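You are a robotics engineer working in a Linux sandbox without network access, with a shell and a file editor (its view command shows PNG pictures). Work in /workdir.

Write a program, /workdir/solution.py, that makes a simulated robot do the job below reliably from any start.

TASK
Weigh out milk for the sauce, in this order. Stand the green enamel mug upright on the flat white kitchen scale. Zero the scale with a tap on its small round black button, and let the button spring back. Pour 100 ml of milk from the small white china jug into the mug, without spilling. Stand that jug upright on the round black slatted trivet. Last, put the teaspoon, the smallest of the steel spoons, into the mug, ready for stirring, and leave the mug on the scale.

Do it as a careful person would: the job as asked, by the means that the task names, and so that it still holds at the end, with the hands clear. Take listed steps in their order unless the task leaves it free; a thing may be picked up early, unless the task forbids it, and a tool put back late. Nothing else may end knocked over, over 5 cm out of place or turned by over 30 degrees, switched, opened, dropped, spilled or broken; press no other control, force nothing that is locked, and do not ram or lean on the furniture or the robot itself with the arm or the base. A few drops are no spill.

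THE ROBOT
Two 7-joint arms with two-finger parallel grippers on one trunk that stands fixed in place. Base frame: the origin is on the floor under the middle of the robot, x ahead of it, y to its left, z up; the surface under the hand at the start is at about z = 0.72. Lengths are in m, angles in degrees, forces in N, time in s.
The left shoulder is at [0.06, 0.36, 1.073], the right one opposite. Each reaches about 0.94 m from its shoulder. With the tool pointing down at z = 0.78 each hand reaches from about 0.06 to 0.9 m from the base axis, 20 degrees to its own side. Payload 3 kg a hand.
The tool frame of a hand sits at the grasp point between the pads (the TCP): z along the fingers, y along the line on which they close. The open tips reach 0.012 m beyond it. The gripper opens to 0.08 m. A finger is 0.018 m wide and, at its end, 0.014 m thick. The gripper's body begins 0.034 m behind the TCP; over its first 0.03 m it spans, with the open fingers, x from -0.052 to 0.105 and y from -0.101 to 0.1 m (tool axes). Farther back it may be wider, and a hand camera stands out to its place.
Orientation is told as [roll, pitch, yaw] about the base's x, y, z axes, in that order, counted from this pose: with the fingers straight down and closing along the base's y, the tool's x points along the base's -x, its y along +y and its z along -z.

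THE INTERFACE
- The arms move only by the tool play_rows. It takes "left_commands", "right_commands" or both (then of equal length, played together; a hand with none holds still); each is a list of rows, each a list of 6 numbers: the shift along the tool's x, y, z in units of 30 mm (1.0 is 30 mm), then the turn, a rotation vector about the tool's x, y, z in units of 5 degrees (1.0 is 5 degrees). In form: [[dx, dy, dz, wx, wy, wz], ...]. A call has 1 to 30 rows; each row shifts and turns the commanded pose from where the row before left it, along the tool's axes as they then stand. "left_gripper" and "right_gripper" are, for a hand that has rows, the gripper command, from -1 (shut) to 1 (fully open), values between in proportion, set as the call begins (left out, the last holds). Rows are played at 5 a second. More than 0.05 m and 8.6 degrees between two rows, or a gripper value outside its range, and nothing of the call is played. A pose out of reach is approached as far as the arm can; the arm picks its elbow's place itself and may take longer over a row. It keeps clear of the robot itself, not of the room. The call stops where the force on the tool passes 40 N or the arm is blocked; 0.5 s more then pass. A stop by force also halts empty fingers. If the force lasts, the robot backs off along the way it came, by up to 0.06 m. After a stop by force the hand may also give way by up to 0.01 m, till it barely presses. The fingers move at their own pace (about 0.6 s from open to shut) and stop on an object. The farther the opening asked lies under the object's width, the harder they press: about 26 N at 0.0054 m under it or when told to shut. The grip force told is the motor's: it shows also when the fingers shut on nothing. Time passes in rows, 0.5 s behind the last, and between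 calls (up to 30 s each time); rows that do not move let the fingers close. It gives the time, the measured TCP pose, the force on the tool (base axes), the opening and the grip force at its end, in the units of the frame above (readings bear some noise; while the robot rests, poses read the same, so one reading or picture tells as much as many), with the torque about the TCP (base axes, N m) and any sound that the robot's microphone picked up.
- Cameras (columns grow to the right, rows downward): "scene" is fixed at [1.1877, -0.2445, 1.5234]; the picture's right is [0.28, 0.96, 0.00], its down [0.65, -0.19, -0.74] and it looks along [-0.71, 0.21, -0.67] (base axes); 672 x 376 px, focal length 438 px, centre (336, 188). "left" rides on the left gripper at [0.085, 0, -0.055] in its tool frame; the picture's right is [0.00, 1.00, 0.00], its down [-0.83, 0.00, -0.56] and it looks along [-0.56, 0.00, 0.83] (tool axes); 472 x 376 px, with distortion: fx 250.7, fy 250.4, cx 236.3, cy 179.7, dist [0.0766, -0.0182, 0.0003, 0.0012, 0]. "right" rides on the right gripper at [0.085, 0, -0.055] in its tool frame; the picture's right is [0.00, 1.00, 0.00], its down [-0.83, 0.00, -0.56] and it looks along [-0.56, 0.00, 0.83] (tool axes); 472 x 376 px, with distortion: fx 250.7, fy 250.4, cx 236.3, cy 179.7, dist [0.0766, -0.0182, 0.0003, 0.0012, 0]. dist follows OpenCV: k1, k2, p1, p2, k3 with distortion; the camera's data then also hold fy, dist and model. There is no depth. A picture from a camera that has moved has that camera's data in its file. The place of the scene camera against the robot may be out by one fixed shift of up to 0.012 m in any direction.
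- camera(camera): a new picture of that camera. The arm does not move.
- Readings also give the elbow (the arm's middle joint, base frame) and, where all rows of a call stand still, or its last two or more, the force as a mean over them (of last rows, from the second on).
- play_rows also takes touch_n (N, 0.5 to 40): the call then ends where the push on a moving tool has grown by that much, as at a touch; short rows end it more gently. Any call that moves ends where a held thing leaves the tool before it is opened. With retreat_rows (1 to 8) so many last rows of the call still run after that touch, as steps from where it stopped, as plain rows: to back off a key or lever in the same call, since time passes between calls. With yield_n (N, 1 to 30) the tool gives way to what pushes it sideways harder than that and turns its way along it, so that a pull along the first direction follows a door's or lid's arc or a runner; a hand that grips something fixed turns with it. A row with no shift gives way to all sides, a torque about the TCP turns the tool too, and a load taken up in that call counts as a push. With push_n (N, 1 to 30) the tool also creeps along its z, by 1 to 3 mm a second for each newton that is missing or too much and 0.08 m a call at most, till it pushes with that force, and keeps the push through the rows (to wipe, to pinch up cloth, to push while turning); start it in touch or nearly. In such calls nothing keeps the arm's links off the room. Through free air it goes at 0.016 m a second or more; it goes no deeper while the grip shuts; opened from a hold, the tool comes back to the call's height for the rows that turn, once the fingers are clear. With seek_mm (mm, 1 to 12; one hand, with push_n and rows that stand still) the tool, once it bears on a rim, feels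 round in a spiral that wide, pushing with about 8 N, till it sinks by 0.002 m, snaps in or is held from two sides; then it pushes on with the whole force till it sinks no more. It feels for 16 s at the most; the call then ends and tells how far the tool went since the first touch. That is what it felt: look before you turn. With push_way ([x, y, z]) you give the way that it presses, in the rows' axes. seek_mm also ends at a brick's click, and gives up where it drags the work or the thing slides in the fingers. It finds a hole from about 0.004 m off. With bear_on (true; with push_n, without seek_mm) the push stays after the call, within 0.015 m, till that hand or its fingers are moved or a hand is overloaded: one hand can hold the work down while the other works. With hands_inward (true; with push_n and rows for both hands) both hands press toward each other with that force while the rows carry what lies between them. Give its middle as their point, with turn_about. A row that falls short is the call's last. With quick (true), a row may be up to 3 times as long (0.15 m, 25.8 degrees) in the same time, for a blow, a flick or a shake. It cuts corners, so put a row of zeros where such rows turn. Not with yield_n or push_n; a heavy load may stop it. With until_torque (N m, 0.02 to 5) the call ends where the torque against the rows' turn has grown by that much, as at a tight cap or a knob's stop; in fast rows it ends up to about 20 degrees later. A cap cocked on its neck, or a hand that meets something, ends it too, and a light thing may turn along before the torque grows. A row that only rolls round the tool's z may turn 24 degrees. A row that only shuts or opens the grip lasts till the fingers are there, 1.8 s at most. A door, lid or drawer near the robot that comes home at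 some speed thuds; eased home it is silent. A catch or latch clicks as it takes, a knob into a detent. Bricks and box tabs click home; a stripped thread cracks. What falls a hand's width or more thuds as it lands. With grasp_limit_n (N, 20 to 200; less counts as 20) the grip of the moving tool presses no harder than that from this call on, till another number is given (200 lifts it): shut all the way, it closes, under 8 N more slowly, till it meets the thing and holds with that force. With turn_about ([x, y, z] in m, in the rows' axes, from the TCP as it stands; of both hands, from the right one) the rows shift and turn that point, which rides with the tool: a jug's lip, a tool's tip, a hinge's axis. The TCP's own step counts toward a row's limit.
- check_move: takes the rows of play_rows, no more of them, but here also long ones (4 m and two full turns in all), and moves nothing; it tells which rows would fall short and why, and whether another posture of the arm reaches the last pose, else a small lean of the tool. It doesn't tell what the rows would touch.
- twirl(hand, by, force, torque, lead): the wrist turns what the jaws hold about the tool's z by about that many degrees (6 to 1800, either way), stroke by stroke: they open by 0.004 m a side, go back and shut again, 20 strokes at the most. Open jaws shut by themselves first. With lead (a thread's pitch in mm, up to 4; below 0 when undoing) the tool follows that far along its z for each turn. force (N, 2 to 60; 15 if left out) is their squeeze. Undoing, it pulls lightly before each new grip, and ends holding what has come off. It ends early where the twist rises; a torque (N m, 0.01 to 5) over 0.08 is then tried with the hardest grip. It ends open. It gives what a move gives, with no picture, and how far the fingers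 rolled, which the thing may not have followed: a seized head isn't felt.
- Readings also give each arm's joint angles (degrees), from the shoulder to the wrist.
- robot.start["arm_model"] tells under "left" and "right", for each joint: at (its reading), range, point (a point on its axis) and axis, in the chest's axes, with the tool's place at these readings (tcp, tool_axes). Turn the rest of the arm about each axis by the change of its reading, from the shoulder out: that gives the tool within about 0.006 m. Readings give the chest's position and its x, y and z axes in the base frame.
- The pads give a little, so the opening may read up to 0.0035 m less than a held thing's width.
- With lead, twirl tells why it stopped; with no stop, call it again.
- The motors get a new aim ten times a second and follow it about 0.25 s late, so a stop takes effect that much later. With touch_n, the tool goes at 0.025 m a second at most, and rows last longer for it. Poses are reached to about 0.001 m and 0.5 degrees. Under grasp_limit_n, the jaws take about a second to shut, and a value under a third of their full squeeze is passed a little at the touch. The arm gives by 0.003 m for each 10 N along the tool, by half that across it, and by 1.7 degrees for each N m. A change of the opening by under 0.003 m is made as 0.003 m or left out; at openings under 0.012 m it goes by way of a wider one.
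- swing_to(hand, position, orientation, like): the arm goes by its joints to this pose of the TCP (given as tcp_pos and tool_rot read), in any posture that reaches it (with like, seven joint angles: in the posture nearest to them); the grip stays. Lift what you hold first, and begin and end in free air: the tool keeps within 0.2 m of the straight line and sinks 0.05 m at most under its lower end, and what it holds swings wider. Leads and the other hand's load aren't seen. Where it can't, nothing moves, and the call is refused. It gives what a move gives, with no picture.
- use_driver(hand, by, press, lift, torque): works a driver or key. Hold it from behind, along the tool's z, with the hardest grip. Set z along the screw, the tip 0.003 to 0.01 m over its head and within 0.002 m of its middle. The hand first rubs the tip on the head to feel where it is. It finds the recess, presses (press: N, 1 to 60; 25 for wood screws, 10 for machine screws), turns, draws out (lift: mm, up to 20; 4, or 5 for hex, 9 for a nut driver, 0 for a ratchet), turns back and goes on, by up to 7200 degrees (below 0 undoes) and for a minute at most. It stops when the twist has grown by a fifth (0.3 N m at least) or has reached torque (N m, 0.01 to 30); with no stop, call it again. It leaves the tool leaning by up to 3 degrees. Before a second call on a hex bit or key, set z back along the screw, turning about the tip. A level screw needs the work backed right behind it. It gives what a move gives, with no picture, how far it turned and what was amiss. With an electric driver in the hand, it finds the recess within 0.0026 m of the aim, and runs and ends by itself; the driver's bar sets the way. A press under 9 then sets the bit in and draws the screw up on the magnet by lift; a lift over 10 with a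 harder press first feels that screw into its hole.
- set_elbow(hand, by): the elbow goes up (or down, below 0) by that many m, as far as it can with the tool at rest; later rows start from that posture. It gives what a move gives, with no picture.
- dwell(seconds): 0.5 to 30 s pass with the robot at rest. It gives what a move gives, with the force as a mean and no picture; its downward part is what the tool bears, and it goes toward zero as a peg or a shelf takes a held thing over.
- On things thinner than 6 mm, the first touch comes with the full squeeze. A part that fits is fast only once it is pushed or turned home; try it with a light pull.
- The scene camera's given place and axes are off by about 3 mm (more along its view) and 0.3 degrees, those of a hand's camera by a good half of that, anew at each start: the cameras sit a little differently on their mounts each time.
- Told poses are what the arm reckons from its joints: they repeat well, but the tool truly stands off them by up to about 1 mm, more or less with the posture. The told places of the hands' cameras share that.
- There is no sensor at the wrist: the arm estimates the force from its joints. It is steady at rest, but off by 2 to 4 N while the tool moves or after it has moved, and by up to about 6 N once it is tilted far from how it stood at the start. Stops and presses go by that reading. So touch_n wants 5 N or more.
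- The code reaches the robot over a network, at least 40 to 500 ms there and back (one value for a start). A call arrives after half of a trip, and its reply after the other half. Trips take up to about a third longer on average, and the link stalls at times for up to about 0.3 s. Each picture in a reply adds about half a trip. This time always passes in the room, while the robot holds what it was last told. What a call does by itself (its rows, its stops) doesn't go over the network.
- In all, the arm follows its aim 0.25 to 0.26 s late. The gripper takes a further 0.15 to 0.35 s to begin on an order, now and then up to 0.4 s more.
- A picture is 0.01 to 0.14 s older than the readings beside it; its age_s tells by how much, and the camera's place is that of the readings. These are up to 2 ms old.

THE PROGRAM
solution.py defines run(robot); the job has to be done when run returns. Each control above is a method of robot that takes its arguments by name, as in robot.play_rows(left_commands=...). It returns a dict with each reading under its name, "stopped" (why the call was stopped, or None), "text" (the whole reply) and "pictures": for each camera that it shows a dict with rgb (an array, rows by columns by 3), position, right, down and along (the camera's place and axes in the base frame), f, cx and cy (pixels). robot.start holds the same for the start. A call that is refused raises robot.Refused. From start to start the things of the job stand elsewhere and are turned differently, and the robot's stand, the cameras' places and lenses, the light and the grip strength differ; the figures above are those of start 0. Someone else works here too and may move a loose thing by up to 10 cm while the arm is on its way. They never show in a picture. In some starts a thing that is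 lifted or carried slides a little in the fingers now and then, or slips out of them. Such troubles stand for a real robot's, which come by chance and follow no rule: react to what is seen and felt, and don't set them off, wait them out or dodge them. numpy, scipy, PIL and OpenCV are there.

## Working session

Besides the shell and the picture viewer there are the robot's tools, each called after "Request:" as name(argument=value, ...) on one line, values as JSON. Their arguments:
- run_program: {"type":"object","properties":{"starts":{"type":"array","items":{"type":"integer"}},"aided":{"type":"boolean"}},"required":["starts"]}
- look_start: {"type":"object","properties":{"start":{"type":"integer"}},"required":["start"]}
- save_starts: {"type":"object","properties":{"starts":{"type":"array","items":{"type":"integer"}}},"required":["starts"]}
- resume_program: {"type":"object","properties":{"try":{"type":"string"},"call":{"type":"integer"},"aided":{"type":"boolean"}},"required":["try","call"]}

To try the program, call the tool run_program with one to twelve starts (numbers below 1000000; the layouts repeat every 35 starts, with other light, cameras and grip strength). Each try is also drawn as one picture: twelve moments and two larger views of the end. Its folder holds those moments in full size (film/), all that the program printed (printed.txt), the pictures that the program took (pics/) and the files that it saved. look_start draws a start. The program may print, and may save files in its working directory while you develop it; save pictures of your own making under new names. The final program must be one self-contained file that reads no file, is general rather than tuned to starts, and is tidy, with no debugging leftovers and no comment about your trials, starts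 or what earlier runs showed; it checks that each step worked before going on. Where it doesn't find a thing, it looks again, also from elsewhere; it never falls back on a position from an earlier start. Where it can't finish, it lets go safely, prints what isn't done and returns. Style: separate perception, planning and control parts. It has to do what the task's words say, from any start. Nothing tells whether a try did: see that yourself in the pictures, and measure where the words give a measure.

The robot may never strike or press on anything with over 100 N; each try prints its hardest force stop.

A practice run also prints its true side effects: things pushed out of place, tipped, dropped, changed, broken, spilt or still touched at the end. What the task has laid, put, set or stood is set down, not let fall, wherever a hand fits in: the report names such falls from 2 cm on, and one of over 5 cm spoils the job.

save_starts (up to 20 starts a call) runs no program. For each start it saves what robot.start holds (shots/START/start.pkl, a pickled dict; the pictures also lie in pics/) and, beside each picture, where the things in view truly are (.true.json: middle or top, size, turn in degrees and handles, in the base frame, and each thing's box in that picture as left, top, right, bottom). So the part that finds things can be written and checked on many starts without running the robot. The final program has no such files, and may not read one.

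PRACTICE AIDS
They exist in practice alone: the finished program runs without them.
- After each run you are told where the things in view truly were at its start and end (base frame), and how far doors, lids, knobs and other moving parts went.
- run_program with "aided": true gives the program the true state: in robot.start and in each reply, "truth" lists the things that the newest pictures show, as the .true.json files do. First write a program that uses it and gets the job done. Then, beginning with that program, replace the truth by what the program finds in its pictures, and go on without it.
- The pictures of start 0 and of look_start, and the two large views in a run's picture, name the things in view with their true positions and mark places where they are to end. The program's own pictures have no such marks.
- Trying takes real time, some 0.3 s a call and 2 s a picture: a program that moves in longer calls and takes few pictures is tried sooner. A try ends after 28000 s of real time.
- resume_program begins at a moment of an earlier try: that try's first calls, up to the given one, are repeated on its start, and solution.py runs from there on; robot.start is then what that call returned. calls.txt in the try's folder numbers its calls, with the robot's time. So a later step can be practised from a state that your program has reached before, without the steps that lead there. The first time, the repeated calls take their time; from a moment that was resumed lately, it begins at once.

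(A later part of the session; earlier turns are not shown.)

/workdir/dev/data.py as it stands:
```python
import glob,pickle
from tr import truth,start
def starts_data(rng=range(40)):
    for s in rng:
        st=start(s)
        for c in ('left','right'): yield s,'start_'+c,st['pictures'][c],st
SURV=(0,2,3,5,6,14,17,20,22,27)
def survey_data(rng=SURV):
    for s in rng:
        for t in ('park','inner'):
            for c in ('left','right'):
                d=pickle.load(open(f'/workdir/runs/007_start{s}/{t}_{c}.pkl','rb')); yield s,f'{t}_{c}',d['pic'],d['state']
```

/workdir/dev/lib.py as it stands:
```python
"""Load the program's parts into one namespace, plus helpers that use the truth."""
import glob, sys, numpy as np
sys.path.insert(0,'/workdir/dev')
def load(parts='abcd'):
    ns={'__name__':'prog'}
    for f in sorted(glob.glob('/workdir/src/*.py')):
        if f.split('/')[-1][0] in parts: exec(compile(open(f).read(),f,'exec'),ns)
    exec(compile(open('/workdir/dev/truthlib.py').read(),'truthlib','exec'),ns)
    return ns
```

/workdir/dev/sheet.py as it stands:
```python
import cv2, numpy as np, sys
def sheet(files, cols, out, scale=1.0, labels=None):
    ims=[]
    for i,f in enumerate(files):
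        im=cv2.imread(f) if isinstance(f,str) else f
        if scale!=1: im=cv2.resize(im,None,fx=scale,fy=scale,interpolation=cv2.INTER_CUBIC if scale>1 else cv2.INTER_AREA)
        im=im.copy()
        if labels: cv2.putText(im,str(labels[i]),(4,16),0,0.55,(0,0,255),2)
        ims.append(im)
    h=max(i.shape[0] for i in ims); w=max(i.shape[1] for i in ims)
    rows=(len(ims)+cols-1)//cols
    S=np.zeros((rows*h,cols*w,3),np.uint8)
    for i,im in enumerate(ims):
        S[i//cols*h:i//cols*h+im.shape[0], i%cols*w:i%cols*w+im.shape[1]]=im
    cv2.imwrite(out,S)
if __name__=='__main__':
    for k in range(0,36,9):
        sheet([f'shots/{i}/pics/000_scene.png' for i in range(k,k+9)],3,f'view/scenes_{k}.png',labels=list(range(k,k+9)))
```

```bash
cd /workdir && cat src/d3_job.py; cat dev/wrap.py; cat dev/lg.sh; cat dev/sub.py
```

```text
class Job:
    """The steps of the job, each checked before the next begins."""

    ATTEMPTS = 8
    ENOUGH = MILK_GRAMS - 3
    GRAMS_PER_DEGREE = 5.5  # the most that a degree of tilt lets out
    RUN_ON = 2.0  # s for which milk goes on running at a steady tilt
    CUT_OFF = 0.8  # s from a picture till tilting back has stopped the flow

    def __init__(self, robot):
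        self.worker, self.display = Worker(robot), Display()
        self.rig, self.planner, self.scene = self.worker.rig, self.worker.planner, self.worker.scene
        self.things = self.scene.things
        self.tap_force = 7.0
        self.milk = 0
        self.blind_posts = []  # places from which the display could not be read
        self.spoon_given = False
        self.steps = {"stand the mug on the scale": self.stand_mug, "zero the scale": self.zero_scale,
                      "pour 100 ml of milk": self.pour_milk, "stand the jug on the trivet": self.stand_jug,
                      "put the teaspoon into the mug": self.put_spoon, "see that all is in place": self.check_all}

    def do(self):
        self.worker.calibrate()
        for name, step in list(self.steps.items()):
            self._persist(step)
            del self.steps[name]
            print("Done:", name)

    def _persist(self, step):
        for _ in range(self.ATTEMPTS):
            try:
                self.worker.find_missing()
                return step()
            except Setback as setback:
                print(f"Trying again: {setback}.")
        raise Unfinished("it went wrong too often")

    def clear_hands(self):
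        """Set down whatever is still held and take both hands away."""
        for _ in range(3):
            with suppress(Setback, Unfinished):
                self.worker.free_hands()
        if self.worker.load:
            side, _, grip, *_ = self.worker.load
            self.rig.move(side, at_height(self.rig.aims[side], TABLE), speed=0.025, touch_n=8)
            self.worker.release(None, grip.opening)
        for side in SIDES:
            self.worker.park(side)

    def _weigh(self):
        """Read the scale aslant, clear of the ceiling's glare, and see that the mug is where it was."""
        for view in self.worker.views_of(to_world(self.things["scale"], [-0.02, 0, 0.03]), slant=40):
            self.worker.confirm("scale", view)
            self.worker.confirm("mug", view)
            self.scene.carver.add(view, self.things)
            grams = self.display.read(view, self.things["scale"])
            if grams is not None:
                return grams
        raise Setback("the scale's display cannot be read")

    def _weigh_mug(self, distance=0.018, angle=35):
        """Stand the mug on the scale, unless it is that near its place there, and read the scale."""
        goals = mug_goals(self.things["scale"], self.planner.shoulders)
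        if self.worker.load or not any(near(self.things["mug"], goal.poses[-1], distance, angle) for goal in goals):
            self.worker.stand_on("scale", "mug", goals)
        return self._weigh()

    def stand_mug(self):
        if self._weigh_mug() < 20:
            raise Setback("the scale does not bear the mug")

    def zero_scale(self):
        self._weigh_mug()
        relief, planned = self.scene.relief(), self.things["scale"]
        plan = self.worker.enter(sorted((plan for side in SIDES for plan in self.planner.tap(side, planned, relief)),
                                        key=lambda plan: plan.cost))
        side, touch = plan.side, compose(invert(planned), plan.path[-1])
        self.rig.move(side, raised(plan.path[-1], HOVER), opening=0)
        view = self.worker.view(side)
        self.worker.confirm("scale", view)
        self.worker.recheck("mug", [view])
        if self.rig.move(side, raised(compose(self.things["scale"], touch), 0.007), speed=0.025, touch_n=8):
            self.rig.tap(side, 0.018, self.tap_force)
        self.rig.move(side, raised(self.rig.aims[side], HOVER - 0.01), speed=0.1)
        if abs(self._weigh()) > 1:
            self.tap_force = min(self.tap_force + 4, 24)
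            raise Setback("the scale does not show zero")

    def pour_milk(self):
        def goals(side, hold):
            arm = self.planner.arms[side]
            far = arm.stretch(make_pose(self.things["trivet"][:3] + 0.15 * UP)) > Planner.MAX_STRETCH
            return [goal._replace(cost=goal.cost + 3 * far) for goal in pour_goals(self.things["mug"], hold, arm.shoulder)]

        def posts(pour):
            return [plan for plan in self.planner.watch(pour, self.things["scale"], self.things["mug"])
                    if all(np.linalg.norm(plan.path[-1][:3] - blind[:3]) > 0.04 for blind in self.blind_posts)]

        self.worker.free_hands()
        self.milk = self._weigh_mug()
        if self.milk < self.ENOUGH:
            pour = self.worker.bring("jug", goals, suits=lambda plan: self.worker.holds_well() and posts(plan))
            while self.milk < self.ENOUGH:
                post = self.worker.enter(posts(pour))
                try:
                    self.rig.move(post.side, *post.path[1:], speed=0.12, opening=FULL_OPENING)
                    if not self._pour_watched(pour.choice.poses[0], post.side):
                        self.blind_posts.append(post.path[-1])
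                finally:
                    self.rig.move(post.side, *post.path[1::-1], speed=0.12)
                    self.worker.park(post.side)

    def _pour_watched(self, ready, observer):
        """Pour till the scale shows enough, and right the jug; tell whether the scale could be read."""
        if not self._read_milk(observer):
            return False
        tilt = POUR_TILTS[0]
        try:
            while self.milk < self.ENOUGH:
                for tilt in self._tilts(observer, tilt):
                    self._tilt_jug(ready[5], tilt, 12)
                    if not self.worker.holds_well():
                        raise Setback("the jug has slid in the fingers")
                tilt = max(tilt - 10, POUR_TILTS[0])
                self._tilt_jug(ready[5], tilt, 30)
                self.rig.wait(1.5)
                if not self._read_milk(observer):
                    return False
            return True
        finally:
            if self.worker.load:
                self._tilt_jug(ready[5], POUR_TILTS[0], 30)
                self.worker.move_load(compose(ready, self.worker.load.hold), spin=20)

    def _tilts(self, observer, tilt):
        """The tilts to go through, in steps that shrink as the scale nears the mark."""
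        readings = [(self.rig.time(), self.milk)]
        while tilt <= MAX_TILT:
            yield tilt
            if not (self._read_milk(observer) or self._read_milk(observer)):
                return
            readings.append((self.rig.time(), self.milk))
            seconds, grams = np.subtract(readings[-1], readings[-2])
            rate = max(0.0, grams / seconds)
            if self.milk + rate * self.CUT_OFF >= MILK_GRAMS - 1.5:
                return
            step = 0.7 * (MILK_GRAMS - self.milk - rate * self.RUN_ON) / self.GRAMS_PER_DEGREE
            tilt += np.clip(step, 0.5 if rate == 0 else 0, 3)
        raise Unfinished("the jug has run dry")

    def _tilt_jug(self, yaw, tilt, spin):
        side, _, _, hold, *_ = self.worker.load
        now = compose(self.rig.aims[side], invert(hold))[4]
        tilts = [step for step in POUR_TILTS if min(now, tilt) + 3 < step < max(now, tilt) - 3][::1 if tilt > now else -1]
        path = [compose(pour_pose(self.things["mug"], yaw, step, hold), hold) for step in tilts + [tilt]]
        self.worker.move_load(*path, speed=0.06, spin=spin)

    def _read_milk(self, observer):
        """See that the mug is in place and update the weight of the milk; tell whether it was legible."""
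        view = self.worker.view(observer)
        if self.scene.in_place("mug", view) is False:
            self.scene.missing.append("mug")
            raise Setback("the mug is not under the jug")
        grams = self.display.read(view, self.things["scale"])
        if grams is None or not -3 <= grams - self.milk <= 35:
            return False
        self.milk = grams
        return True

    def stand_jug(self):
        trivet = self.things["trivet"]
        if self.worker.load or flat_distance(self.things["jug"], trivet) > TRIVET_RADIUS - 0.04:
            self.worker.stand_on("trivet", "jug", trivet_goals(trivet))

    def put_spoon(self):
        self.worker.free_hands()
        self._weigh_mug(0.07, 180)
        if not self.spoon_given:
            plan = self.worker.bring("spoon", lambda side, hold: spoon_goals(self.things["mug"], hold))
            self.worker.recheck("mug", self.worker.both_views(plan.side))
            rest = plan.choice.poses[-1]
            self.rig.move(plan.side, compose(rest, self.worker.load.hold), speed=0.025, touch_n=6)
            if self.rig.pose(plan.side)[2] > compose(rest, self.worker.load.hold)[2] + 0.035:
                self.worker.move_load(compose(plan.choice.poses[0], self.worker.load.hold))
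                raise Setback("the spoon did not go into the mug")
            self.worker.release(rest, 0.024)
            self.spoon_given = True
        if self._weigh() < self.milk + 5:
            self.spoon_given = False
            self.scene.missing.append("spoon")
            raise Setback("the scale does not bear the spoon")

    def check_all(self):
        self.worker.free_hands()
        self.stand_jug()
        for view in self.worker.views_of(self.things["jug"][:3] + 0.05 * UP):
            self.worker.recheck("trivet", [view])
            return self.worker.confirm("jug", view)
        raise Setback("the jug cannot be seen")


def run(robot):
    job = Job(robot)
    try:
        job.do()
    except (Unfinished, robot.Refused) as reason:
        print(f"Stopped: {reason}. Not done: {'; '.join(job.steps)}.")
    finally:
        job.clear_hands()


# ---------------------------------------------------------------- development logging
import pickle, time as _time, traceback, builtins
np.set_printoptions(precision=4, suppress=True, linewidth=250)
MAXCALLS = 520
Job.ATTEMPTS = 5
_LOG, _META, _S = [], [], {"n": 0, "truth": {}, "t": 0, "tag": ""}


def log(*a):
    _LOG.append(f"[{_S['n']:3d} {_S['t']:6.1f}] " + " ".join(str(x) for x in a))


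def print(*a):
    log("PRINT", *a)
    if not str(a[0]).startswith("Done"):
        builtins.print(f"[{_S['n']}]", *a)


def _true(kind):
    t = _S["truth"].get(TRUE_NAMES[kind])
    if t is None:
        return None
    try:
        return true_jug(t) if kind == "jug" and t.get("tilt", 0) > 0.5 and "handles" in t else true_pose(_S["truth"], kind)
    except Exception:
        return None


def _err(kind, pose):
    t = _true(kind)
    if t is None or pose is None:
        return "notruth"
    return f"err {((pose[:3] - t[:3]) * 1000).round(1)} {wrap(pose[3:] - t[3:]).round(1)} tilt {_S['truth'][TRUE_NAMES[kind]].get('tilt')}"


_call0 = Rig._call
def _call(self, control, **k):
    _S["n"] += 1
    if _S["n"] == MAXCALLS:
        raise Unfinished("DEV call cap")
    try:
        r = _call0(self, control, **k)
    except Exception as e:
        log(control, "REFUSED", str(e)[:300])
        raise
    _S["t"] = self.readings["t"]
    side = k.get("hand") or k.get("camera") or ("left" if "left_commands" in k else "right")
    if control == "camera":
        _S["truth"] = {}
        for t in r.get("truth") or []:
            if "centre" in t or t["name"] not in _S["truth"]:
                _S["truth"][t["name"]] = t
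        _META.append({"n": _S["n"], "side": side, "pic": {a: b for a, b in r["pictures"][side].items() if a != "rgb"},
                      "pose": self.pose(side), "width": self.width(side), "truth": _S["truth"],
                      "poses": {s: self.pose(s) for s in SIDES}, "joints": {s: self.joints(s) for s in SIDES},
                      "things": dict(_S["job"].things) if "job" in _S else {}, "load": _S["job"].worker.load and tuple(map(lambda x: tuple(x) if isinstance(x, Grip) else x, _S["job"].worker.load))})
        log("camera", side)
    else:
        extra = {a: b for a, b in k.items() if "commands" not in a and a not in ("position", "orientation", "like", "hand")}
        log(control, side, len(k.get(side + "_commands", [])), extra, "->", self.pose(side).round(4).tolist(), "w", self.width(side), "g", self.readings[side + "_grasp_force"],
            "F", self.readings[side + "_force"], "q", np.degrees(self.joints(side)).round().astype(int).tolist(),
            ("STOP " + str(r["stopped"])[:150]) if r["stopped"] else "", *[f"{a}={r[a]}" for a in r if "sound" in a and r[a]])
    return r
Rig._call = _call

_move0 = Rig.move
def _move(self, side, *poses, **k):
    ok = _move0(self, side, *poses, **k)
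    if not ok:
        log("  move short", (self.pose(side) - poses[-1]).round(4))
    return ok
Rig.move = _move

_adopt0 = Scene._adopt
def _adopt(self, kind, s, bar):
    log("  SEE", kind, round(float(s.score), 2), None if s.pose is None else s.pose.round(4), _err(kind, s.pose))
    return _adopt0(self, kind, s, bar)
Scene._adopt = _adopt

_hold0 = fit_hold
def fit_hold(kind, view, hand, hold, margin):
    s = _hold0(kind, view, hand, hold, margin)
    log("  HOLD", kind, round(float(s.score), 2), s.pose.round(4), _err(kind, compose(hand, invert(s.pose))))
    return s

_inpl0 = Scene.in_place
def _inpl(self, kind, view):
    r = _inpl0(self, kind, view)
    log("  INPLACE", kind, r, np.round(glimpse(kind, view, self.things[kind]), 2), _err(kind, self.things[kind]))
    return r
Scene.in_place = _inpl

_read0 = Display.read
def _read(self, view, scale):
    g = _read0(self, view, scale)
    log("  READ", g)
    return g
Display.read = _read

_enter0 = Worker.enter
def _enter(self, plans):
    p = _enter0(self, plans)
    log("  PLAN", p.side, round(p.cost, 1), "of", len(plans), p.choice.hand.round(3) if isinstance(p.choice, Grip) else "", np.degrees(p.joints[0]).round())
    return p
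Worker.enter = _enter

_init0 = Job.__init__
def _init(self, robot):
    _S["job"] = self
    _init0(self, robot)
Job.__init__ = _init

_run0 = run
def run(robot):
    t0 = _time.process_time()
    try:
        _run0(robot)
    except Exception:
        builtins.print(traceback.format_exc()[-1500:]); log(traceback.format_exc())
    finally:
        builtins.print("left:", list(_S["job"].steps), "milk", _S["job"].milk, "t", _S["t"], "calls", _S["n"], "cpu", round(_time.process_time() - t0))
        open("log.txt", "w").write("\n".join(_LOG) + "\n")
        pickle.dump(_META, open("meta.pkl", "wb"))
#!/bin/bash
# lg.sh run from to [pattern]
awk -v a=$2 -v b=$3 '{n=substr($0,2,3)+0; if(n>=a&&n<=b)print}' /workdir/runs/$1/log.txt | grep -v "\] camera" | grep -E "${4:-.}" | sed -E 's/ +/ /g; s/play_rows/P/; s/the commanded pose is now the measured one//' | cut -c1-${W:-190}
def sub(f, *pairs):
    s=open(f).read()
    for a,b in pairs:
        assert s.count(a)==1,(f,a,s.count(a))
        s=s.replace(a,b)
    open(f,'w').write(s)
```

```bash
cd /workdir && grep -h "HOLD spoon" runs/017_start74/log.txt | cut -c1-200; echo; for r in runs/01[4-9]_start*; do grep -h "HOLD spoon" $r/log.txt 2>/dev/null | awk '{print $5}' ; done | sort | uniq -c | head -5; cat dev/t_slides.py; cat dev/t_spoonlog.py; cat dev/t_plan.py
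```

```text
[195  371.7]   HOLD spoon 0.84 [  -0.0496   -0.        0.014     0.       32.5865 -180.    ] err [-1.9 -0.6 -0.5] [-0.3  2.5 -0.5] tilt 0
[197  373.8]   HOLD spoon 0.98 [  -0.0496   -0.        0.014     0.       32.5865 -180.    ] err [-2.  -0.6 -0.9] [-0.3  2.5 -0.5] tilt 0
[199  376.3]   HOLD spoon 1.01 [  -0.0496   -0.        0.014     0.       32.5865 -180.    ] err [-1.6 -0.4 -0.1] [-0.3  2.5 -0.5] tilt 0
[202  386.1]   HOLD spoon 0.48 [ -0.0592  -0.       0.0125  -0.      60.5337 180.    ] err [25.3  0.1 51.3] [ 1.4 86.4  1.6] tilt 60
[204  387.6]   HOLD spoon 0.5 [  -0.0604   -0.        0.014     0.       60.5184 -180.    ] err [27.   0.5 50. ] [-0.  86.3  0.2] tilt 60
[206  390.3]   HOLD spoon 0.55 [  -0.0756   -0.        0.0134    0.       48.5967 -180.    ] err [ 9.   0.2 34.1] [-0.  74.4  0.2] tilt 60
[208  392.2]   HOLD spoon 0.7 [  -0.0756   -0.        0.0134    0.       48.5967 -180.    ] err [ 9.2  0.7 34.2] [-0.  74.4  0.2] tilt 60
[210  394.3]   HOLD spoon 0.59 [ -0.0692  -0.       0.0167  -0.      79.2367 180.    ] err [44.4  0.8 24.6] [-0. 89. -0.] tilt 44
[212  396.5]   HOLD spoon 0.7 [ -0.0692  -0.       0.0167  -0.      79.2367 180.    ] err [44.6  0.8 25. ] [-0.  89.1 -0. ] tilt 45
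[214  399.0]   HOLD spoon 0.2 [ -0.0692  -0.       0.0167  -0.      79.2367 180.    ] err [ 23.6   0.4 -24.1] [-0.2 58.1  0. ] tilt 14
[216  400.5]   HOLD spoon 0.23 [ -0.0692  -0.       0.0167  -0.      79.2367 180.    ] err [ 24.    0.7 -24.1] [-0.2 58.2  0. ] tilt 14

      1 0.07
      1 0.09
      1 0.1
      2 0.12
      1 0.14
from runlib import *
names={'spoon':'teaspoon','mug':'enamel mug','jug':'milk jug'}
for d in sorted(sum([glob.glob(f'/workdir/runs/{p}*') for p in sys.argv[2:]],[])):
    run=d.split('/')[-1]
    try: M=pickle.load(open(d+'/meta.pkl','rb'))
    except Exception: continue
    ref={}; out=[]
    for m in M:
        if not m['load']: ref={}; continue
        side,kind=m['load'][:2]; t=m['truth'].get(names[kind])
        if kind not in sys.argv[1] or not t or 'handles' not in t: continue
        H=invert(m['poses'][side]); c=to_world(H,np.array(t['centre'])); h=to_world(H,np.array(t['handles'][0]))
        if kind in ref:
            dc=c-ref[kind][0]; dh=h-ref[kind][1]
            if np.linalg.norm(dc)>0.0035: out.append(f"{m['n']}:{kind} dc {(dc*1000).round()} dh {(dh*1000).round()}"); ref[kind]=(c,h)
        else: ref[kind]=(c,h)
    if out: print(run,'; '.join(out)[:700])
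import re,glob,sys
for f in sorted(sum([glob.glob(f'/workdir/runs/{p}*/log.txt') for p in sys.argv[1:]],[])):
    L=open(f).read().splitlines(); run=f.split('/')[-2]
    plan=None; cur=None; tilt=None; out=[]
    slides=0
    for i,l in enumerate(L):
        n=int(l[1:4]) if l[1:4].strip().isdigit() else 0; t=float(l[5:11]) if n else 0
        m=re.search(r'PLAN (\w+) ([\d.]+) of \d+ \[([^\]]*)\] \[',l)
        if m: plan=[float(x) for x in m[3].split()]
        m=re.search(r'SEE spoon.*tilt (\d+)',l)
        if m: tilt=m[1]
        if "_gripper': -1.0}" in l and 'play_rows' in l and ' 4 {' in l and any('SEE spoon' in x for x in L[i-5:i]):
            w=re.search(r' w ([\d.]+) g ([\d.]+) F \[[^,]*,[^,]*, ([-\d.]+)',l)
            cur=[n,t,f'x {plan[0]:.3f} roll {plan[3]:.0f} pitch {plan[4]:.0f} face {plan[5]:.0f} tilt {tilt} w {w[1]} g {w[2]} Fz {w[3]}']
        elif cur and 'held thing left' in l or cur and 'slipped' in l: print(run,cur[0],cur[2],f'DROP after {t-cur[1]:.0f}s'); cur=None
        elif cur and re.search(r"play_rows \w+ 4 \{'\w+_gripper'",l): print(run,cur[0],cur[2],f'released after {t-cur[1]:.0f}s'); cur=None
import sys,time; from lib import load
globals().update(load('abc'))
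from data import *
np.set_printoptions(precision=3,suppress=True,linewidth=200)
def best(ps): return min(ps,key=lambda p:p.cost) if ps else None
def desc(p): return 'NONE' if p is None else f'{p.side[0]}{p.cost:.1f}'
def both(ps): return '/'.join(desc(best([p for p in ps if p.side==sd])) for sd in SIDES)
for s in map(int,sys.argv[2:]):
    T=completed(truth(s)); st=start(s); t0=time.time()
    P=Planner(st); th={k:true_pose(T,k) for k in TRUE_NAMES}
    if th['scale'] is None: continue
    if sys.argv[1]=='c': base=Carver([view_of(pic,x,tag.split('_')[1]) for _,tag,pic,x in list(starts_data([s]))+list(survey_data([s]))],th).relief()
    else: base=true_relief(T)
    def rel(*ex): return base.with_things({k:v for k,v in th.items() if k not in ex})
    out=[s,th['scale'][:2]]
    def fetch(kind,goals):
        r=rel(kind); on=lambda pose:P.hauls(kind,pose,GRIPS[kind][0](pose,r),goals,r)
        ps=on(th[kind]); out.extend([kind,both(ps)])
        if not ps or ps[0].cost>6.5:
            t=time.time(); st=P.stopovers(on,th[kind],r); p2=P.hauls(kind,th[kind],GRIPS[kind][1](th[kind],r),lambda sd,h:st,r)
            out.append(f'(stop {len(st)} {both(p2)} {p2[0].choice.hand.round(2).tolist() if p2 else 0} {time.time()-t:.0f}s)')
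            if p2 and (not ps or p2[0].cost+2<ps[0].cost):
                ps=on(compose(p2[0].path[-2],invert(p2[0].choice.hand))); out.append(both(ps))
        return ps
    p=fetch('mug',lambda sd,h:mug_goals(th['scale'],P.shoulders))[0]
    th['mug']=compose(p.path[-2],invert(p.choice.hand))
    out+=['look',[desc(best(P.look('left',to_world(th['scale'],[-0.02,0,0.03]),t,0.24,40))) for t in ((0,-25,25),(45,70),(-45,-70))]]; r=rel(); ps=sum([P.tap(sd,th['scale'],r) for sd in SIDES],[]); out+=['tap',both(ps),best(ps).path[-1][3:]]
    pl=fetch('jug',lambda sd,h:pour_goals(th['mug'],h,P.arms[sd].shoulder)); r=rel('jug')
    for sd in SIDES:
      for p in [p for p in pl if p.side==sd][:3]:
        w=best(P.watch(p,th['scale'],th['mug']))
        out.append('w'+desc(w))
        if w:
            i=-len(POUR_TILTS)-1
            d=best(P.deliver(sd,'jug',p.path[i],p.choice.hand,p.joints[i],trivet_goals(th['trivet']),r))
            out.append('t'+desc(d)); break
    th['jug']=raised(th['trivet'],TRIVET_HEIGHT)
    ps=fetch('spoon',lambda sd,h:spoon_goals(th['mug'],h))
    if ps: out+=[ps[0].choice.hand[3:],round(compose(ps[0].path[-2],invert(ps[0].choice.hand))[4])]
    print(*out,f'{time.time()-t0:.0f}s',flush=True)
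```

```bash
cd /workdir && W=250 dev/lg.sh 017_start83 60 100; cat dev/runlib.py; ls dev
```

```text
[ 60 167.7] swing_to left 0 {} -> [0.3595, 0.4505, 1.1299, -19.8, 13.7, 0.0] w 0.08 g 0.0 F [0.6, -1.1, -1.1] q [-7, -32, -15, 139, 7, 92, -17] 
[ 61 170.6] swing_to right 0 {} -> [0.5417, 0.0857, 0.9997, -18.2, 14.0, 59.8] w 0.08 g 0.0 F [0.5, -0.7, 1.2] q [10, 39, 51, 87, -48, 86, 8] 
[ 61 170.6] PLAN right 1.9 of 76 [ 10. 39. 51. 87. -48. 85. 8.]
[ 62 172.4] P right 6 {'right_gripper': -1.0} -> [0.5409, 0.0853, 0.8563, -17.6, 14.2, 60.2] w 0.0 g 22.9 F [1.7, 0.3, 1.9] q [13, 50, 44, 90, -55, 74, 14] 
[ 63 172.4] SEE scale 0.93 [ 0.6257 0.1464 0.72 0. -0. 0.1168] err [0.7 1.4 0. ] [0. 0. 0.1] tilt 0
[ 63 172.4] INPLACE mug True [0.65 0.38 0.17] err [-3.2 3.1 0. ] [0. 0. 3.6] tilt 0
[ 64 178.2] P right 21 {'touch_n': 8} -> [0.5408, 0.0878, 0.7625, -17.6, 14.2, 60.7] w 0.0 g 23.0 F [1.3, 0.0, 1.1] q [17, 59, 40, 87, -61, 69, 17] 
[ 65 181.9] P right 19 {'touch_n': 7.0, 'retreat_rows': 2} -> [0.5406, 0.0878, 0.7713, -17.7, 14.2, 60.8] w 0.0 g 23.0 F [-1.4, 0.2, -0.1] q [17, 58, 40, 88, -60, 69, 17] 
[ 66 183.9] P right 7 {} -> [0.5409, 0.0879, 0.8609, -17.7, 14.1, 60.8] w 0.0 g 22.6 F [0.0, 0.1, -0.8] q [14, 49, 43, 90, -54, 74, 13] 
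[ 67 186.0] P right 7 {} -> [0.5396, 0.0874, 1.0002, -17.7, 14.1, 60.8] w 0.0 g 22.6 F [-0.5, -0.6, 0.7] q [11, 39, 50, 87, -47, 85, 7] 
[ 68 188.9] swing_to right 0 {} -> [0.3591, -0.4501, 1.1304, 20.0, 14.1, 0.0] w 0.0 g 22.9 F [0.9, 0.5, -0.3] q [-8, -32, -14, 138, 7, 92, -17] 
[ 69 191.1] swing_to left 0 {} -> [0.5426, 0.2123, 0.9997, 0.1, -17.9, -46.4] w 0.08 g 0.0 F [0.9, 0.5, -1.0] q [-11, -8, 27, 143, 25, 31, -50] 
[ 69 191.1] PLAN left 0.9 of 12 [-13. -8. 29. 143. 25. 31. -50.]
[ 70 192.7] P left 5 {'left_gripper': 1.0} -> [0.5427, 0.2127, 0.9006, -0.1, -17.8, -46.4] w 0.08 g 0.1 F [-0.3, 0.7, -1.3] q [-10, 7, 27, 146, 24, 14, -52] 
[ 71 192.7] SEE scale 0.81 [ 0.6265 0.1437 0.72 0. -0. -0.421 ] err [ 1.5 -1.3 0. ] [ 0. 0. -0.4] tilt 0
[ 71 192.7] SEE mug 0.67 [ 0.6347 0.1455 0.738 0. -0. 131.9208] err [-2.5 2.6 0. ] [0. 0. 6.9] tilt 0
[ 71 192.7] READ 0
[ 71 192.7] PRINT Done: zero the scale
[ 72 195.7] P left 7 {} -> [0.5424, 0.2127, 1.0009, -0.1, -17.8, -46.4] w 0.08 g 0.1 F [-0.2, 0.3, -0.8] q [-10, -8, 26, 143, 24, 31, -50] 
[ 73 198.6] swing_to left 0 {} -> [0.5154, 0.1386, 0.9999, -0.1, -17.7, 3.3] w 0.08 g 0.1 F [-0.5, 0.5, -1.2] q [-3, -8, 30, 143, -10, 29, 39] 
[ 73 198.6] PLAN left 0.9 of 12 [ -2. -8. 29. 143. -11. 29. 40.]
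[ 74 200.4] P left 5 {'left_gripper': 1.0} -> [0.5148, 0.1383, 0.8995, 0.1, -17.7, 3.3] w 0.08 g 0.1 F [0.1, 1.9, 1.4] q [-5, 7, 28, 144, -40, 18, 63] 
[ 75 200.4] SEE scale 0.7 [ 0.629 0.147 0.72 0. -0. -179.3327] err [4. 2. 0.] [ 0. 0. -179.3] tilt 0
[ 75 200.4] PRINT Trying again: the scale is not where it was.
[ 76 205.1] P left 7 {} -> [0.5145, 0.1385, 0.9999, 0.1, -17.6, 3.4] w 0.08 g 0.1 F [1.6, 0.0, 0.0] q [-3, -8, 31, 143, -10, 29, 39] 
[ 77 209.8] swing_to left 0 {} -> [0.6424, 0.1078, 1.0, 0.0, 0.1, -168.1] w 0.08 g 0.1 F [-0.7, -0.8, 0.0] q [-25, 31, 57, 103, -29, 62, -127] 
[ 77 209.8] PLAN left 3.6 of 41 [-0.034 0.019 0.064 0. 0. 60. ] [ -26. 32. 58. 103. -30. 63. -126.]
[ 78 211.4] P left 5 {'left_gripper': 0.0} -> [0.643, 0.1065, 0.9019, 0.0, 0.0, -168.1] w 0.04 g 0.0 F [0.2, 0.3, -2.0] q [-20, 38, 49, 106, -36, 53, -122] 
[ 79 211.4] SEE mug 0.59 [ 0.6368 0.1439 0.738 0. -0. 125.869 ] err [-0.4 1. 0. ] [0. 0. 0.9] tilt 0
[ 80 213.8] P left 6 {'left_gripper': 0.0} -> [0.6413, 0.1045, 0.8372, -0.1, -0.2, -174.2] w 0.04 g 0.1 F [0.5, -1.2, 1.3] q [-18, 45, 46, 105, -43, 49, -124] 
[ 81 213.8] SEE mug 0.47 [ 0.6378 0.1436 0.738 0. -0. 124.9123] err [0.6 0.7 0. ] [ 0. 0. -0.1] tilt 0
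[ 82 221.5] P left 10 {'touch_n': 8} -> [0.6406, 0.1039, 0.8018, -0.1, -0.3, -175.2] w 0.04 g 0.1 F [0.2, -1.8, -0.2] q [-16, 49, 43, 104, -46, 46, -124] 
[ 83 223.3] P left 4 {'left_gripper': -1.0} -> [0.6405, 0.104, 0.8021, -0.3, -0.3, -175.1] w 0.0048 g 35.9 F [-0.2, -1.7, 0.0] q [-16, 49, 43, 104, -46, 46, -124] 
[ 84 223.3] HOLD mug 0.42 [-0.0346 0.0181 0.07 0. -1.9936 60. ] err [-0.1 2.7 -5.7] [-1.6 0.6 1.9] tilt 0
[ 85 225.6] P left 5 {} -> [0.6407, 0.1041, 0.8218, 0.0, -0.3, -175.1] w 0.0048 g 36.5 F [2.1, -0.1, -3.2] q [-17, 47, 45, 105, -44, 47, -125] 
[ 86 225.6] HOLD mug 0.57 [-0.0346 0.0181 0.07 0. -1.9936 60. ] err [ 0.2 2.4 -5.2] [-1.5 0.8 1.9] tilt 1
[ 87 228.2] P left 6 {} -> [0.6403, 0.1041, 0.8505, 0.0, -0.3, -175.2] w 0.0048 g 36.4 F [1.3, -1.0, -2.8] q [-19, 44, 47, 106, -42, 50, -126] 
[ 88 228.2] HOLD mug 0.6 [-0.0346 0.0181 0.07 0. -1.9936 60. ] err [-0.2 2.4 -4.5] [-1.5 0.8 1.8] tilt 1
[ 89 235.0] P left 28 {} -> [0.6177, 0.1851, 0.8586, 0.1, 0.3, 0.7] w 0.0048 g 35.8 F [1.9, 0.0, -2.1] q [1, 25, 17, 120, -12, 37, 26] 
[ 90 235.0] HOLD mug 0.58 [-0.0346 0.0181 0.07 0. -1.9936 60. ] err [-0.3 -0.8 -4.4] [-1.9 1.2 1.7] tilt 1
[ 91 237.7] P left 7 {} -> [0.6178, 0.1857, 0.8265, -0.1, 0.0, 0.6] w 0.0048 g 36.2 F [-0.2, -0.7, -1.8] q [2, 29, 15, 119, -13, 33, 27] 
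[ 92 237.7] HOLD mug 0.59 [-0.0346 0.0181 0.07 0. -1.9936 60. ] err [ 0.1 -0.4 -5.4] [-1.8 0.9 1.6] tilt 1
[ 93 237.7] INPLACE scale True [0.99 0.94 0.23] err [4. 2. 0.] [ 0. 0. -179.3] tilt 0
[ 94 240.8] P left 5 {'touch_n': 8} -> [0.618, 0.1855, 0.813, -0.1, 0.0, 0.6] w 0.0048 g 35.6 F [0.9, -1.6, -0.2] q [2, 31, 15, 119, -14, 32, 27] 
[ 95 243.9] P left 16 {'touch_n': 6} -> [0.6188, 0.1848, 0.8017, -0.4, -0.1, 0.5] w 0.0048 g 36.1 F [0.1, -0.2, -1.4] q [2, 32, 14, 119, -14, 30, 27] STOP stopped in row 13 (left hand): the force on the tool changed by as much as was asked; the comma
[ 95 243.9] move short [ 0.0003 -0.001 0.0087 -0.4 -0.1 -0.1673]
[ 96 245.8] P left 4 {'left_gripper': 0.0} -> [0.618, 0.1855, 0.8018, -0.1, 0.3, 0.5] w 0.0396 g 0.1 F [0.7, 0.0, -1.2] q [2, 32, 14, 119, -14, 31, 28] 
[ 97 248.8] P left 12 {} -> [0.618, 0.1851, 0.902, -0.1, 0.2, 0.5] w 0.0396 g 0.1 F [0.6, -0.1, -2.7] q [0, 20, 18, 119, -9, 42, 24] 
[ 98 248.8] SEE mug 0.61 [ 0.6174 0.1473 0.738 0. -0. -60.2647] err [-0.8 0.3 0. ] [0. 0. 0.7] tilt 0
[ 99 251.6] P left 7 {} -> [0.6186, 0.1843, 1.0, -0.1, 0.2, 0.5] w 0.0396 g 0.0 F [2.1, -1.4, -1.7] q [-1, 11, 19, 115, -4, 54, 21] 
[100 253.6] swing_to left 0 {} -> [0.6033, 0.192, 1.0001, 0.1, -6.0, -45.0] w 0.0396 g 0.0 F [-0.9, -1.0, -0.7] q [-29, 8, 46, 124, -5, 45, -25] 
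[100 253.6] PLAN left 0.3 of 12 [-28. 8. 45. 124. -4. 45. -25.]
import pickle, sys, cv2, glob
from lib import load
_main=__name__=='__main__'; ns=load('abcd'); globals().update(ns)
from sheet import sheet
np.set_printoptions(precision=4,suppress=True,linewidth=220)
def metas(run):
    M=pickle.load(open(f'/workdir/runs/{run}/meta.pkl','rb'))
    files=[f for f in sorted(glob.glob(f'/workdir/runs/{run}/pics/*.png'),key=lambda f:int(f.split('/')[-1].split('_')[0])) if not f.split('/')[-1].startswith('000')]
    files=files[len(files)-len(M):]
    for m,f in zip(M,files):
        assert m['side'] in f,(m['n'],f); m['file']=f
    return {m['n']:m for m in M}
def rview(run,m):
    rgb=cv2.imread(m['file'])[...,::-1]
    return View(dict(m['pic'],rgb=rgb),m['pose'],m['width'],offset_of(run,m['side']))
import functools
@functools.cache
def offset_of(run,side):
    m=next(m for m in metas(run).values() if m['side']==side and m['width']>0.0795)
    first=glob.glob(f'/workdir/runs/{run}/pics/000_{side}.png')[0]
    return camera_offset(dict(m['pic'],rgb=cv2.imread(m['file'])[...,::-1]),m['pose'],dict(rgb=cv2.imread(first)[...,::-1]))
def label(im,t):
    im=np.ascontiguousarray(im); cv2.putText(im,str(t),(4,16),0,0.55,(0,0,255),2); return im
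def warp(view,scale,res=0.0003):
    u,v=np.meshgrid(np.arange(-0.036,0.036,res),np.arange(-0.016,0.016,res))
    return view.sample(view.rgb,to_world(scale,SCALE_DISPLAY+np.dstack([-v,-u,0*u])))[...,::-1].astype(np.uint8)
if _main:
    ims=[]
    for a in sys.argv[2:]:
        run,nums=a.split(':'); M=metas(run)
        for n in nums.split(','):
            kinds=n.lstrip('0123456789'); n=int(n[:len(n)-len(kinds)]); m=M[n]; v=rview(run,m); th=[]
            if 'h' in kinds and m['load']: th.append((m['load'][1],compose(m['pose'],invert(m['load'][3]))))
            for c,k in zip('mjsct',('mug','jug','spoon','scale','trivet')):
                if c in kinds: th.append((k,m['things'][k]))
            ims.append(label(drawn(v,th,1) if kinds else v.rgb[...,::-1].astype(np.uint8),f'{run[-7:]} {n}'))
    sheet(ims,int(sys.argv[1]),'/workdir/view/a.png')

import re
def states_from_log(run):
    out={}; cur={}
    for l in open(f'/workdir/runs/{run}/log.txt'):
        m=re.match(r'\[ *(\d+) +[\d.]+\] (play_rows|swing_to) (left|right) .*-> (\[[^\]]*\]).* q (\[[^\]]*\])',l)
        if m: cur[m[3]]=(np.array(eval(m[4])),np.radians(eval(m[5])))
        m=re.match(r'\[ *(\d+) ',l)
        if m: out[int(m[1])]=dict(cur)
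    return out
_st=pickle.load(open('/workdir/shots/0/start.pkl','rb'))
ARMS={s:Arm(_st['arm_model'][s],np.array(_st['chest position']),np.array(_st['chest axes'])) for s in SIDES}
def masked(run,m,S):
    v=rview(run,m); o=other_side(m['side']); S=S[m['n']]
    v.hide({m['load'][1]:compose(S[m['load'][0]][0],invert(m['load'][3]))} if m['load'] else {},
           zip(ARMS[o].spheres(S[o][1][None])[0],ARM_RADII) if o in S else ())
    return v

def scene_at(run,n):
    """Planner and Scene as they stood at call n (carver from the survey's pictures)."""
    M=metas(run); ks=list(M); first=next(k for k in ks if len(M[k]['things'])==5)
    sc=Scene(); sc.missing=[]
    sc.carver=Carver([rview(run,M[k]) for k in ks if k<first],M[first]['things'])
    sc.things.update(M[min(k for k in ks if k>=n)]['things'] if n<=ks[-1] else M[ks[-1]]['things'])
    return Planner(_st),sc,M
def show_relief(r,paths=(),name='/workdir/view/a.png'):
    im=cv2.applyColorMap(np.clip((r.heights-TABLE)*2200,0,255).astype(np.uint8),cv2.COLORMAP_VIRIDIS); im[~r.clear&(r.heights<=TABLE)]=90
    im=cv2.resize(im,None,fx=3,fy=3,interpolation=cv2.INTER_NEAREST)
    for p in paths:
        for q in p:
            i,j=Relief.cells(q); cv2.circle(im,(int(j*3),int(i*3)),3,(0,0,255),-1)
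    im=np.ascontiguousarray(im[::-1,::-1])
    return im
am.py
base.py
chk.py
data.py
e1.py
e2.py
e3.py
e4.py
kin.py
lg.sh
lib.py
pk.py
runlib.py
s1.py
sheet.py
sub.py
t_aside.py
t_base.py
t_bea.py
t_block.py
t_cam.py
t_col.py
t_disp.py
t_final.py
t_fing.py
t_flaky.py
t_fp.py
t_gl.py
t_glob.py
t_hand.py
t_hit.py
t_hold.py
t_inp.py
t_inp2.py
t_l11.py
t_lens.py
t_m.py
t_mug.py
t_ocr.py
t_ocr2.py
t_ov.py
t_pad.py
t_pad2.py
t_pad3.py
t_plan.py
t_rel.py
t_search.py
t_sg.py
t_shape.py
t_shape2.py
t_show.py
t_slides.py
t_sp.py
t_spoonlog.py
t_state.py
t_surv.py
t_sw.py
t_sz.py
t_track.py
t_two.py
t_x.py
tr.py
truthlib.py
wrap.py
```

```bash
cd /workdir && W=250 dev/lg.sh 017_start74 190 225; cd dev; python runlib.py 3 017_start83:71c,75c 017_start74:199h,202h,204h,210h
```

```text
[190 364.3] SEE spoon 0.9 [ 0.2695 0.4202 0.72 0. -0. -110.4433] err [-1.5 -0.8 0. ] [0. 0. 0.6] tilt 0
[191 366.6] P left 6 {'left_gripper': -0.30000000000000004} -> [0.287, 0.466, 0.7705, 0.3, 30.1, 69.7] w 0.0281 g 0.0 F [-1.8, -1.0, 0.8] q [47, 38, -67, 158, 68, 63, -16] 
[192 366.6] SEE spoon 0.9 [ 0.2698 0.4204 0.72 0. -0. -110.5737] err [-1.2 -0.6 0. ] [0. 0. 0.4] tilt 0
[193 369.8] P left 10 {'touch_n': 8} -> [0.286, 0.4666, 0.7355, 0.3, 30.1, 69.7] w 0.0281 g 0.0 F [-2.1, 0.2, 1.9] q [40, 44, -57, 155, 75, 63, -21] 
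[194 371.7] P left 4 {'left_gripper': -1.0} -> [0.2863, 0.4662, 0.7356, 0.3, 30.1, 69.7] w 0.008 g 45.5 F [-2.0, 0.3, 2.5] q [40, 44, -57, 155, 75, 62, -21] 
[195 371.7] HOLD spoon 0.84 [ -0.0496 -0. 0.014 0. 32.5865 -180. ] err [-1.9 -0.6 -0.5] [-0.3 2.5 -0.5] tilt 0
[196 373.8] P left 5 {} -> [0.2862, 0.4662, 0.7552, 0.3, 30.1, 69.7] w 0.008 g 44.7 F [-1.0, 0.3, 1.6] q [43, 40, -62, 157, 71, 62, -18] 
[197 373.8] HOLD spoon 0.98 [ -0.0496 -0. 0.014 0. 32.5865 -180. ] err [-2. -0.6 -0.9] [-0.3 2.5 -0.5] tilt 0
[198 376.3] P left 6 {} -> [0.2866, 0.4664, 0.785, 0.3, 30.1, 69.7] w 0.008 g 44.8 F [-1.9, 1.0, 0.8] q [50, 36, -72, 159, 65, 63, -15] 
[199 376.3] HOLD spoon 1.01 [ -0.0496 -0. 0.014 0. 32.5865 -180. ] err [-1.6 -0.4 -0.1] [-0.3 2.5 -0.5] tilt 0
[200 381.4] P left 20 {} -> [0.4876, 0.3124, 0.8707, 0.1, 4.1, 37.0] w 0.008 g 45.3 F [-0.5, 1.0, 0.2] q [93, 42, -83, 144, 61, 54, 0] 
[201 386.1] P left 20 {} -> [0.6855, 0.1412, 0.9382, -0.1, -25.9, 0.2] w 0.008 g 45.6 F [-1.1, 3.4, -0.6] q [84, 50, -68, 114, 67, 34, -19] 
[202 386.1] HOLD spoon 0.48 [ -0.0592 -0. 0.0125 -0. 60.5337 180. ] err [25.3 0.1 51.3] [ 1.4 86.4 1.6] tilt 60
[203 387.6] P left 2 {} -> [0.6859, 0.1415, 0.9351, 0.0, -25.8, 0.2] w 0.008 g 44.3 F [-0.3, 3.6, 0.9] q [84, 51, -68, 114, 67, 33, -19] 
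[204 387.6] HOLD spoon 0.5 [ -0.0604 -0. 0.014 0. 60.5184 -180. ] err [27. 0.5 50. ] [-0. 86.3 0.2] tilt 60
[205 390.3] P left 7 {} -> [0.6854, 0.1412, 0.9665, 0.0, -25.8, 0.2] w 0.008 g 44.9 F [-0.1, 3.0, -1.5] q [86, 50, -72, 114, 64, 36, -17] 
[206 390.3] HOLD spoon 0.55 [ -0.0756 -0. 0.0134 0. 48.5967 -180. ] err [ 9. 0.2 34.1] [-0. 74.4 0.2] tilt 60
[207 392.2] P left 3 {} -> [0.6856, 0.1417, 0.9766, 0.0, -25.8, 0.2] w 0.008 g 45.0 F [-0.7, 2.4, -0.8] q [87, 49, -73, 114, 63, 37, -17] 
[208 392.2] HOLD spoon 0.7 [ -0.0756 -0. 0.0134 0. 48.5967 -180. ] err [ 9.2 0.7 34.2] [-0. 74.4 0.2] tilt 60
[209 394.3] P left 5 {} -> [0.6999, 0.1418, 0.96, 0.0, -9.8, 0.0] w 0.008 g 44.6 F [-1.0, 0.5, 0.2] q [76, 50, -69, 101, 54, 57, -11] 
[210 394.3] HOLD spoon 0.59 [ -0.0692 -0. 0.0167 -0. 79.2367 180. ] err [44.4 0.8 24.6] [-0. 89. -0.] tilt 44
[211 396.5] P left 5 {} -> [0.7, 0.1418, 0.9764, 0.0, -9.9, 0.0] w 0.008 g 44.9 F [-0.5, 1.6, -1.5] q [76, 50, -71, 101, 53, 59, -10] 
[212 396.5] HOLD spoon 0.7 [ -0.0692 -0. 0.0167 -0. 79.2367 180. ] err [44.6 0.8 25. ] [-0. 89.1 -0. ] tilt 45
[213 399.0] P left 7 {} -> [0.693, 0.1414, 0.9564, 0.1, 21.1, 0.2] w 0.008 g 45.0 F [0.3, -2.0, 1.2] q [51, 57, -58, 68, 46, 99, -2] 
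[214 399.0] HOLD spoon 0.2 [ -0.0692 -0. 0.0167 -0. 79.2367 180. ] err [ 23.6 0.4 -24.1] [-0.2 58.1 0. ] tilt 14
[215 400.5] P left 2 {} -> [0.6932, 0.1417, 0.9535, 0.1, 21.0, 0.2] w 0.008 g 44.6 F [0.6, -2.6, 1.6] q [51, 57, -58, 69, 46, 98, -2] 
[216 400.5] HOLD spoon 0.23 [ -0.0692 -0. 0.0167 -0. 79.2367 180. ] err [ 24. 0.7 -24.1] [-0.2 58.2 0. ] tilt 14
[217 400.5] INPLACE mug True [0.39 0.1 0.94] err [-4.1 0.3 0. ] [ 0. 0. -3.3] tilt 0
[218 406.5] P left 21 {'touch_n': 6} -> [0.671, 0.1413, 0.8625, 0.1, 21.0, 0.2] w 0.008 g 44.8 F [-0.3, -1.5, 1.5] q [56, 61, -57, 79, 50, 89, -6] 
[219 408.4] P left 4 {'left_gripper': -0.4} -> [0.671, 0.1413, 0.8624, 0.1, 21.0, 0.2] w 0.0239 g 0.2 F [-0.2, -1.6, 1.9] q [56, 61, -57, 79, 50, 89, -6] 
[220 411.5] P left 12 {} -> [0.6833, 0.1418, 0.9597, 0.1, 21.0, 0.2] w 0.0239 g 0.0 F [0.0, -2.3, -1.3] q [54, 56, -60, 72, 46, 98, -3] 
[221 413.1] P left 4 {} -> [0.6835, 0.1417, 0.9998, 0.0, 21.0, 0.2] w 0.0239 g 0.0 F [-1.3, -1.0, 1.3] q [53, 53, -60, 69, 44, 102, -2] 
[222 416.5] swing_to left 0 {} -> [0.516, 0.138, 0.9997, 0.0, -17.9, 3.4] w 0.0239 g 0.1 F [-0.8, 2.6, -1.1] q [0, -8, 27, 143, -11, 29, 40] 
[222 416.5] PLAN left 1.0 of 12 [ -2. -8. 29. 143. -11. 29. 40.]
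[223 418.2] P left 5 {'left_gripper': 1.0} -> [0.5151, 0.1387, 0.9002, 0.1, -17.8, 3.3] w 0.0802 g 0.1 F [0.1, 1.8, -0.7] q [-2, 7, 25, 144, -39, 17, 62] 
[224 418.2] SEE scale 0.67 [ 0.627 0.1438 0.72 0. -0. -0.3031] err [ 2. -1.2 0. ] [ 0. 0. -0.3] tilt 0
[224 418.2] SEE mug 0.67 [ 0.6316 0.1415 0.738 0. -0. 107.3693] err [-4.1 0.4 0. ] [ 0. 0. -3.6] tilt 0
[224 418.2] READ 128
[224 418.2] PRINT Done: put the teaspoon into the mug
[225 422.6] P left 7 {} -> [0.5161, 0.1383, 1.0009, 0.1, -17.8, 3.3] w 0.0802 g 0.0 F [-0.3, 2.1, -1.2] q [-1, -8, 28, 143, -11, 29, 40] 
```

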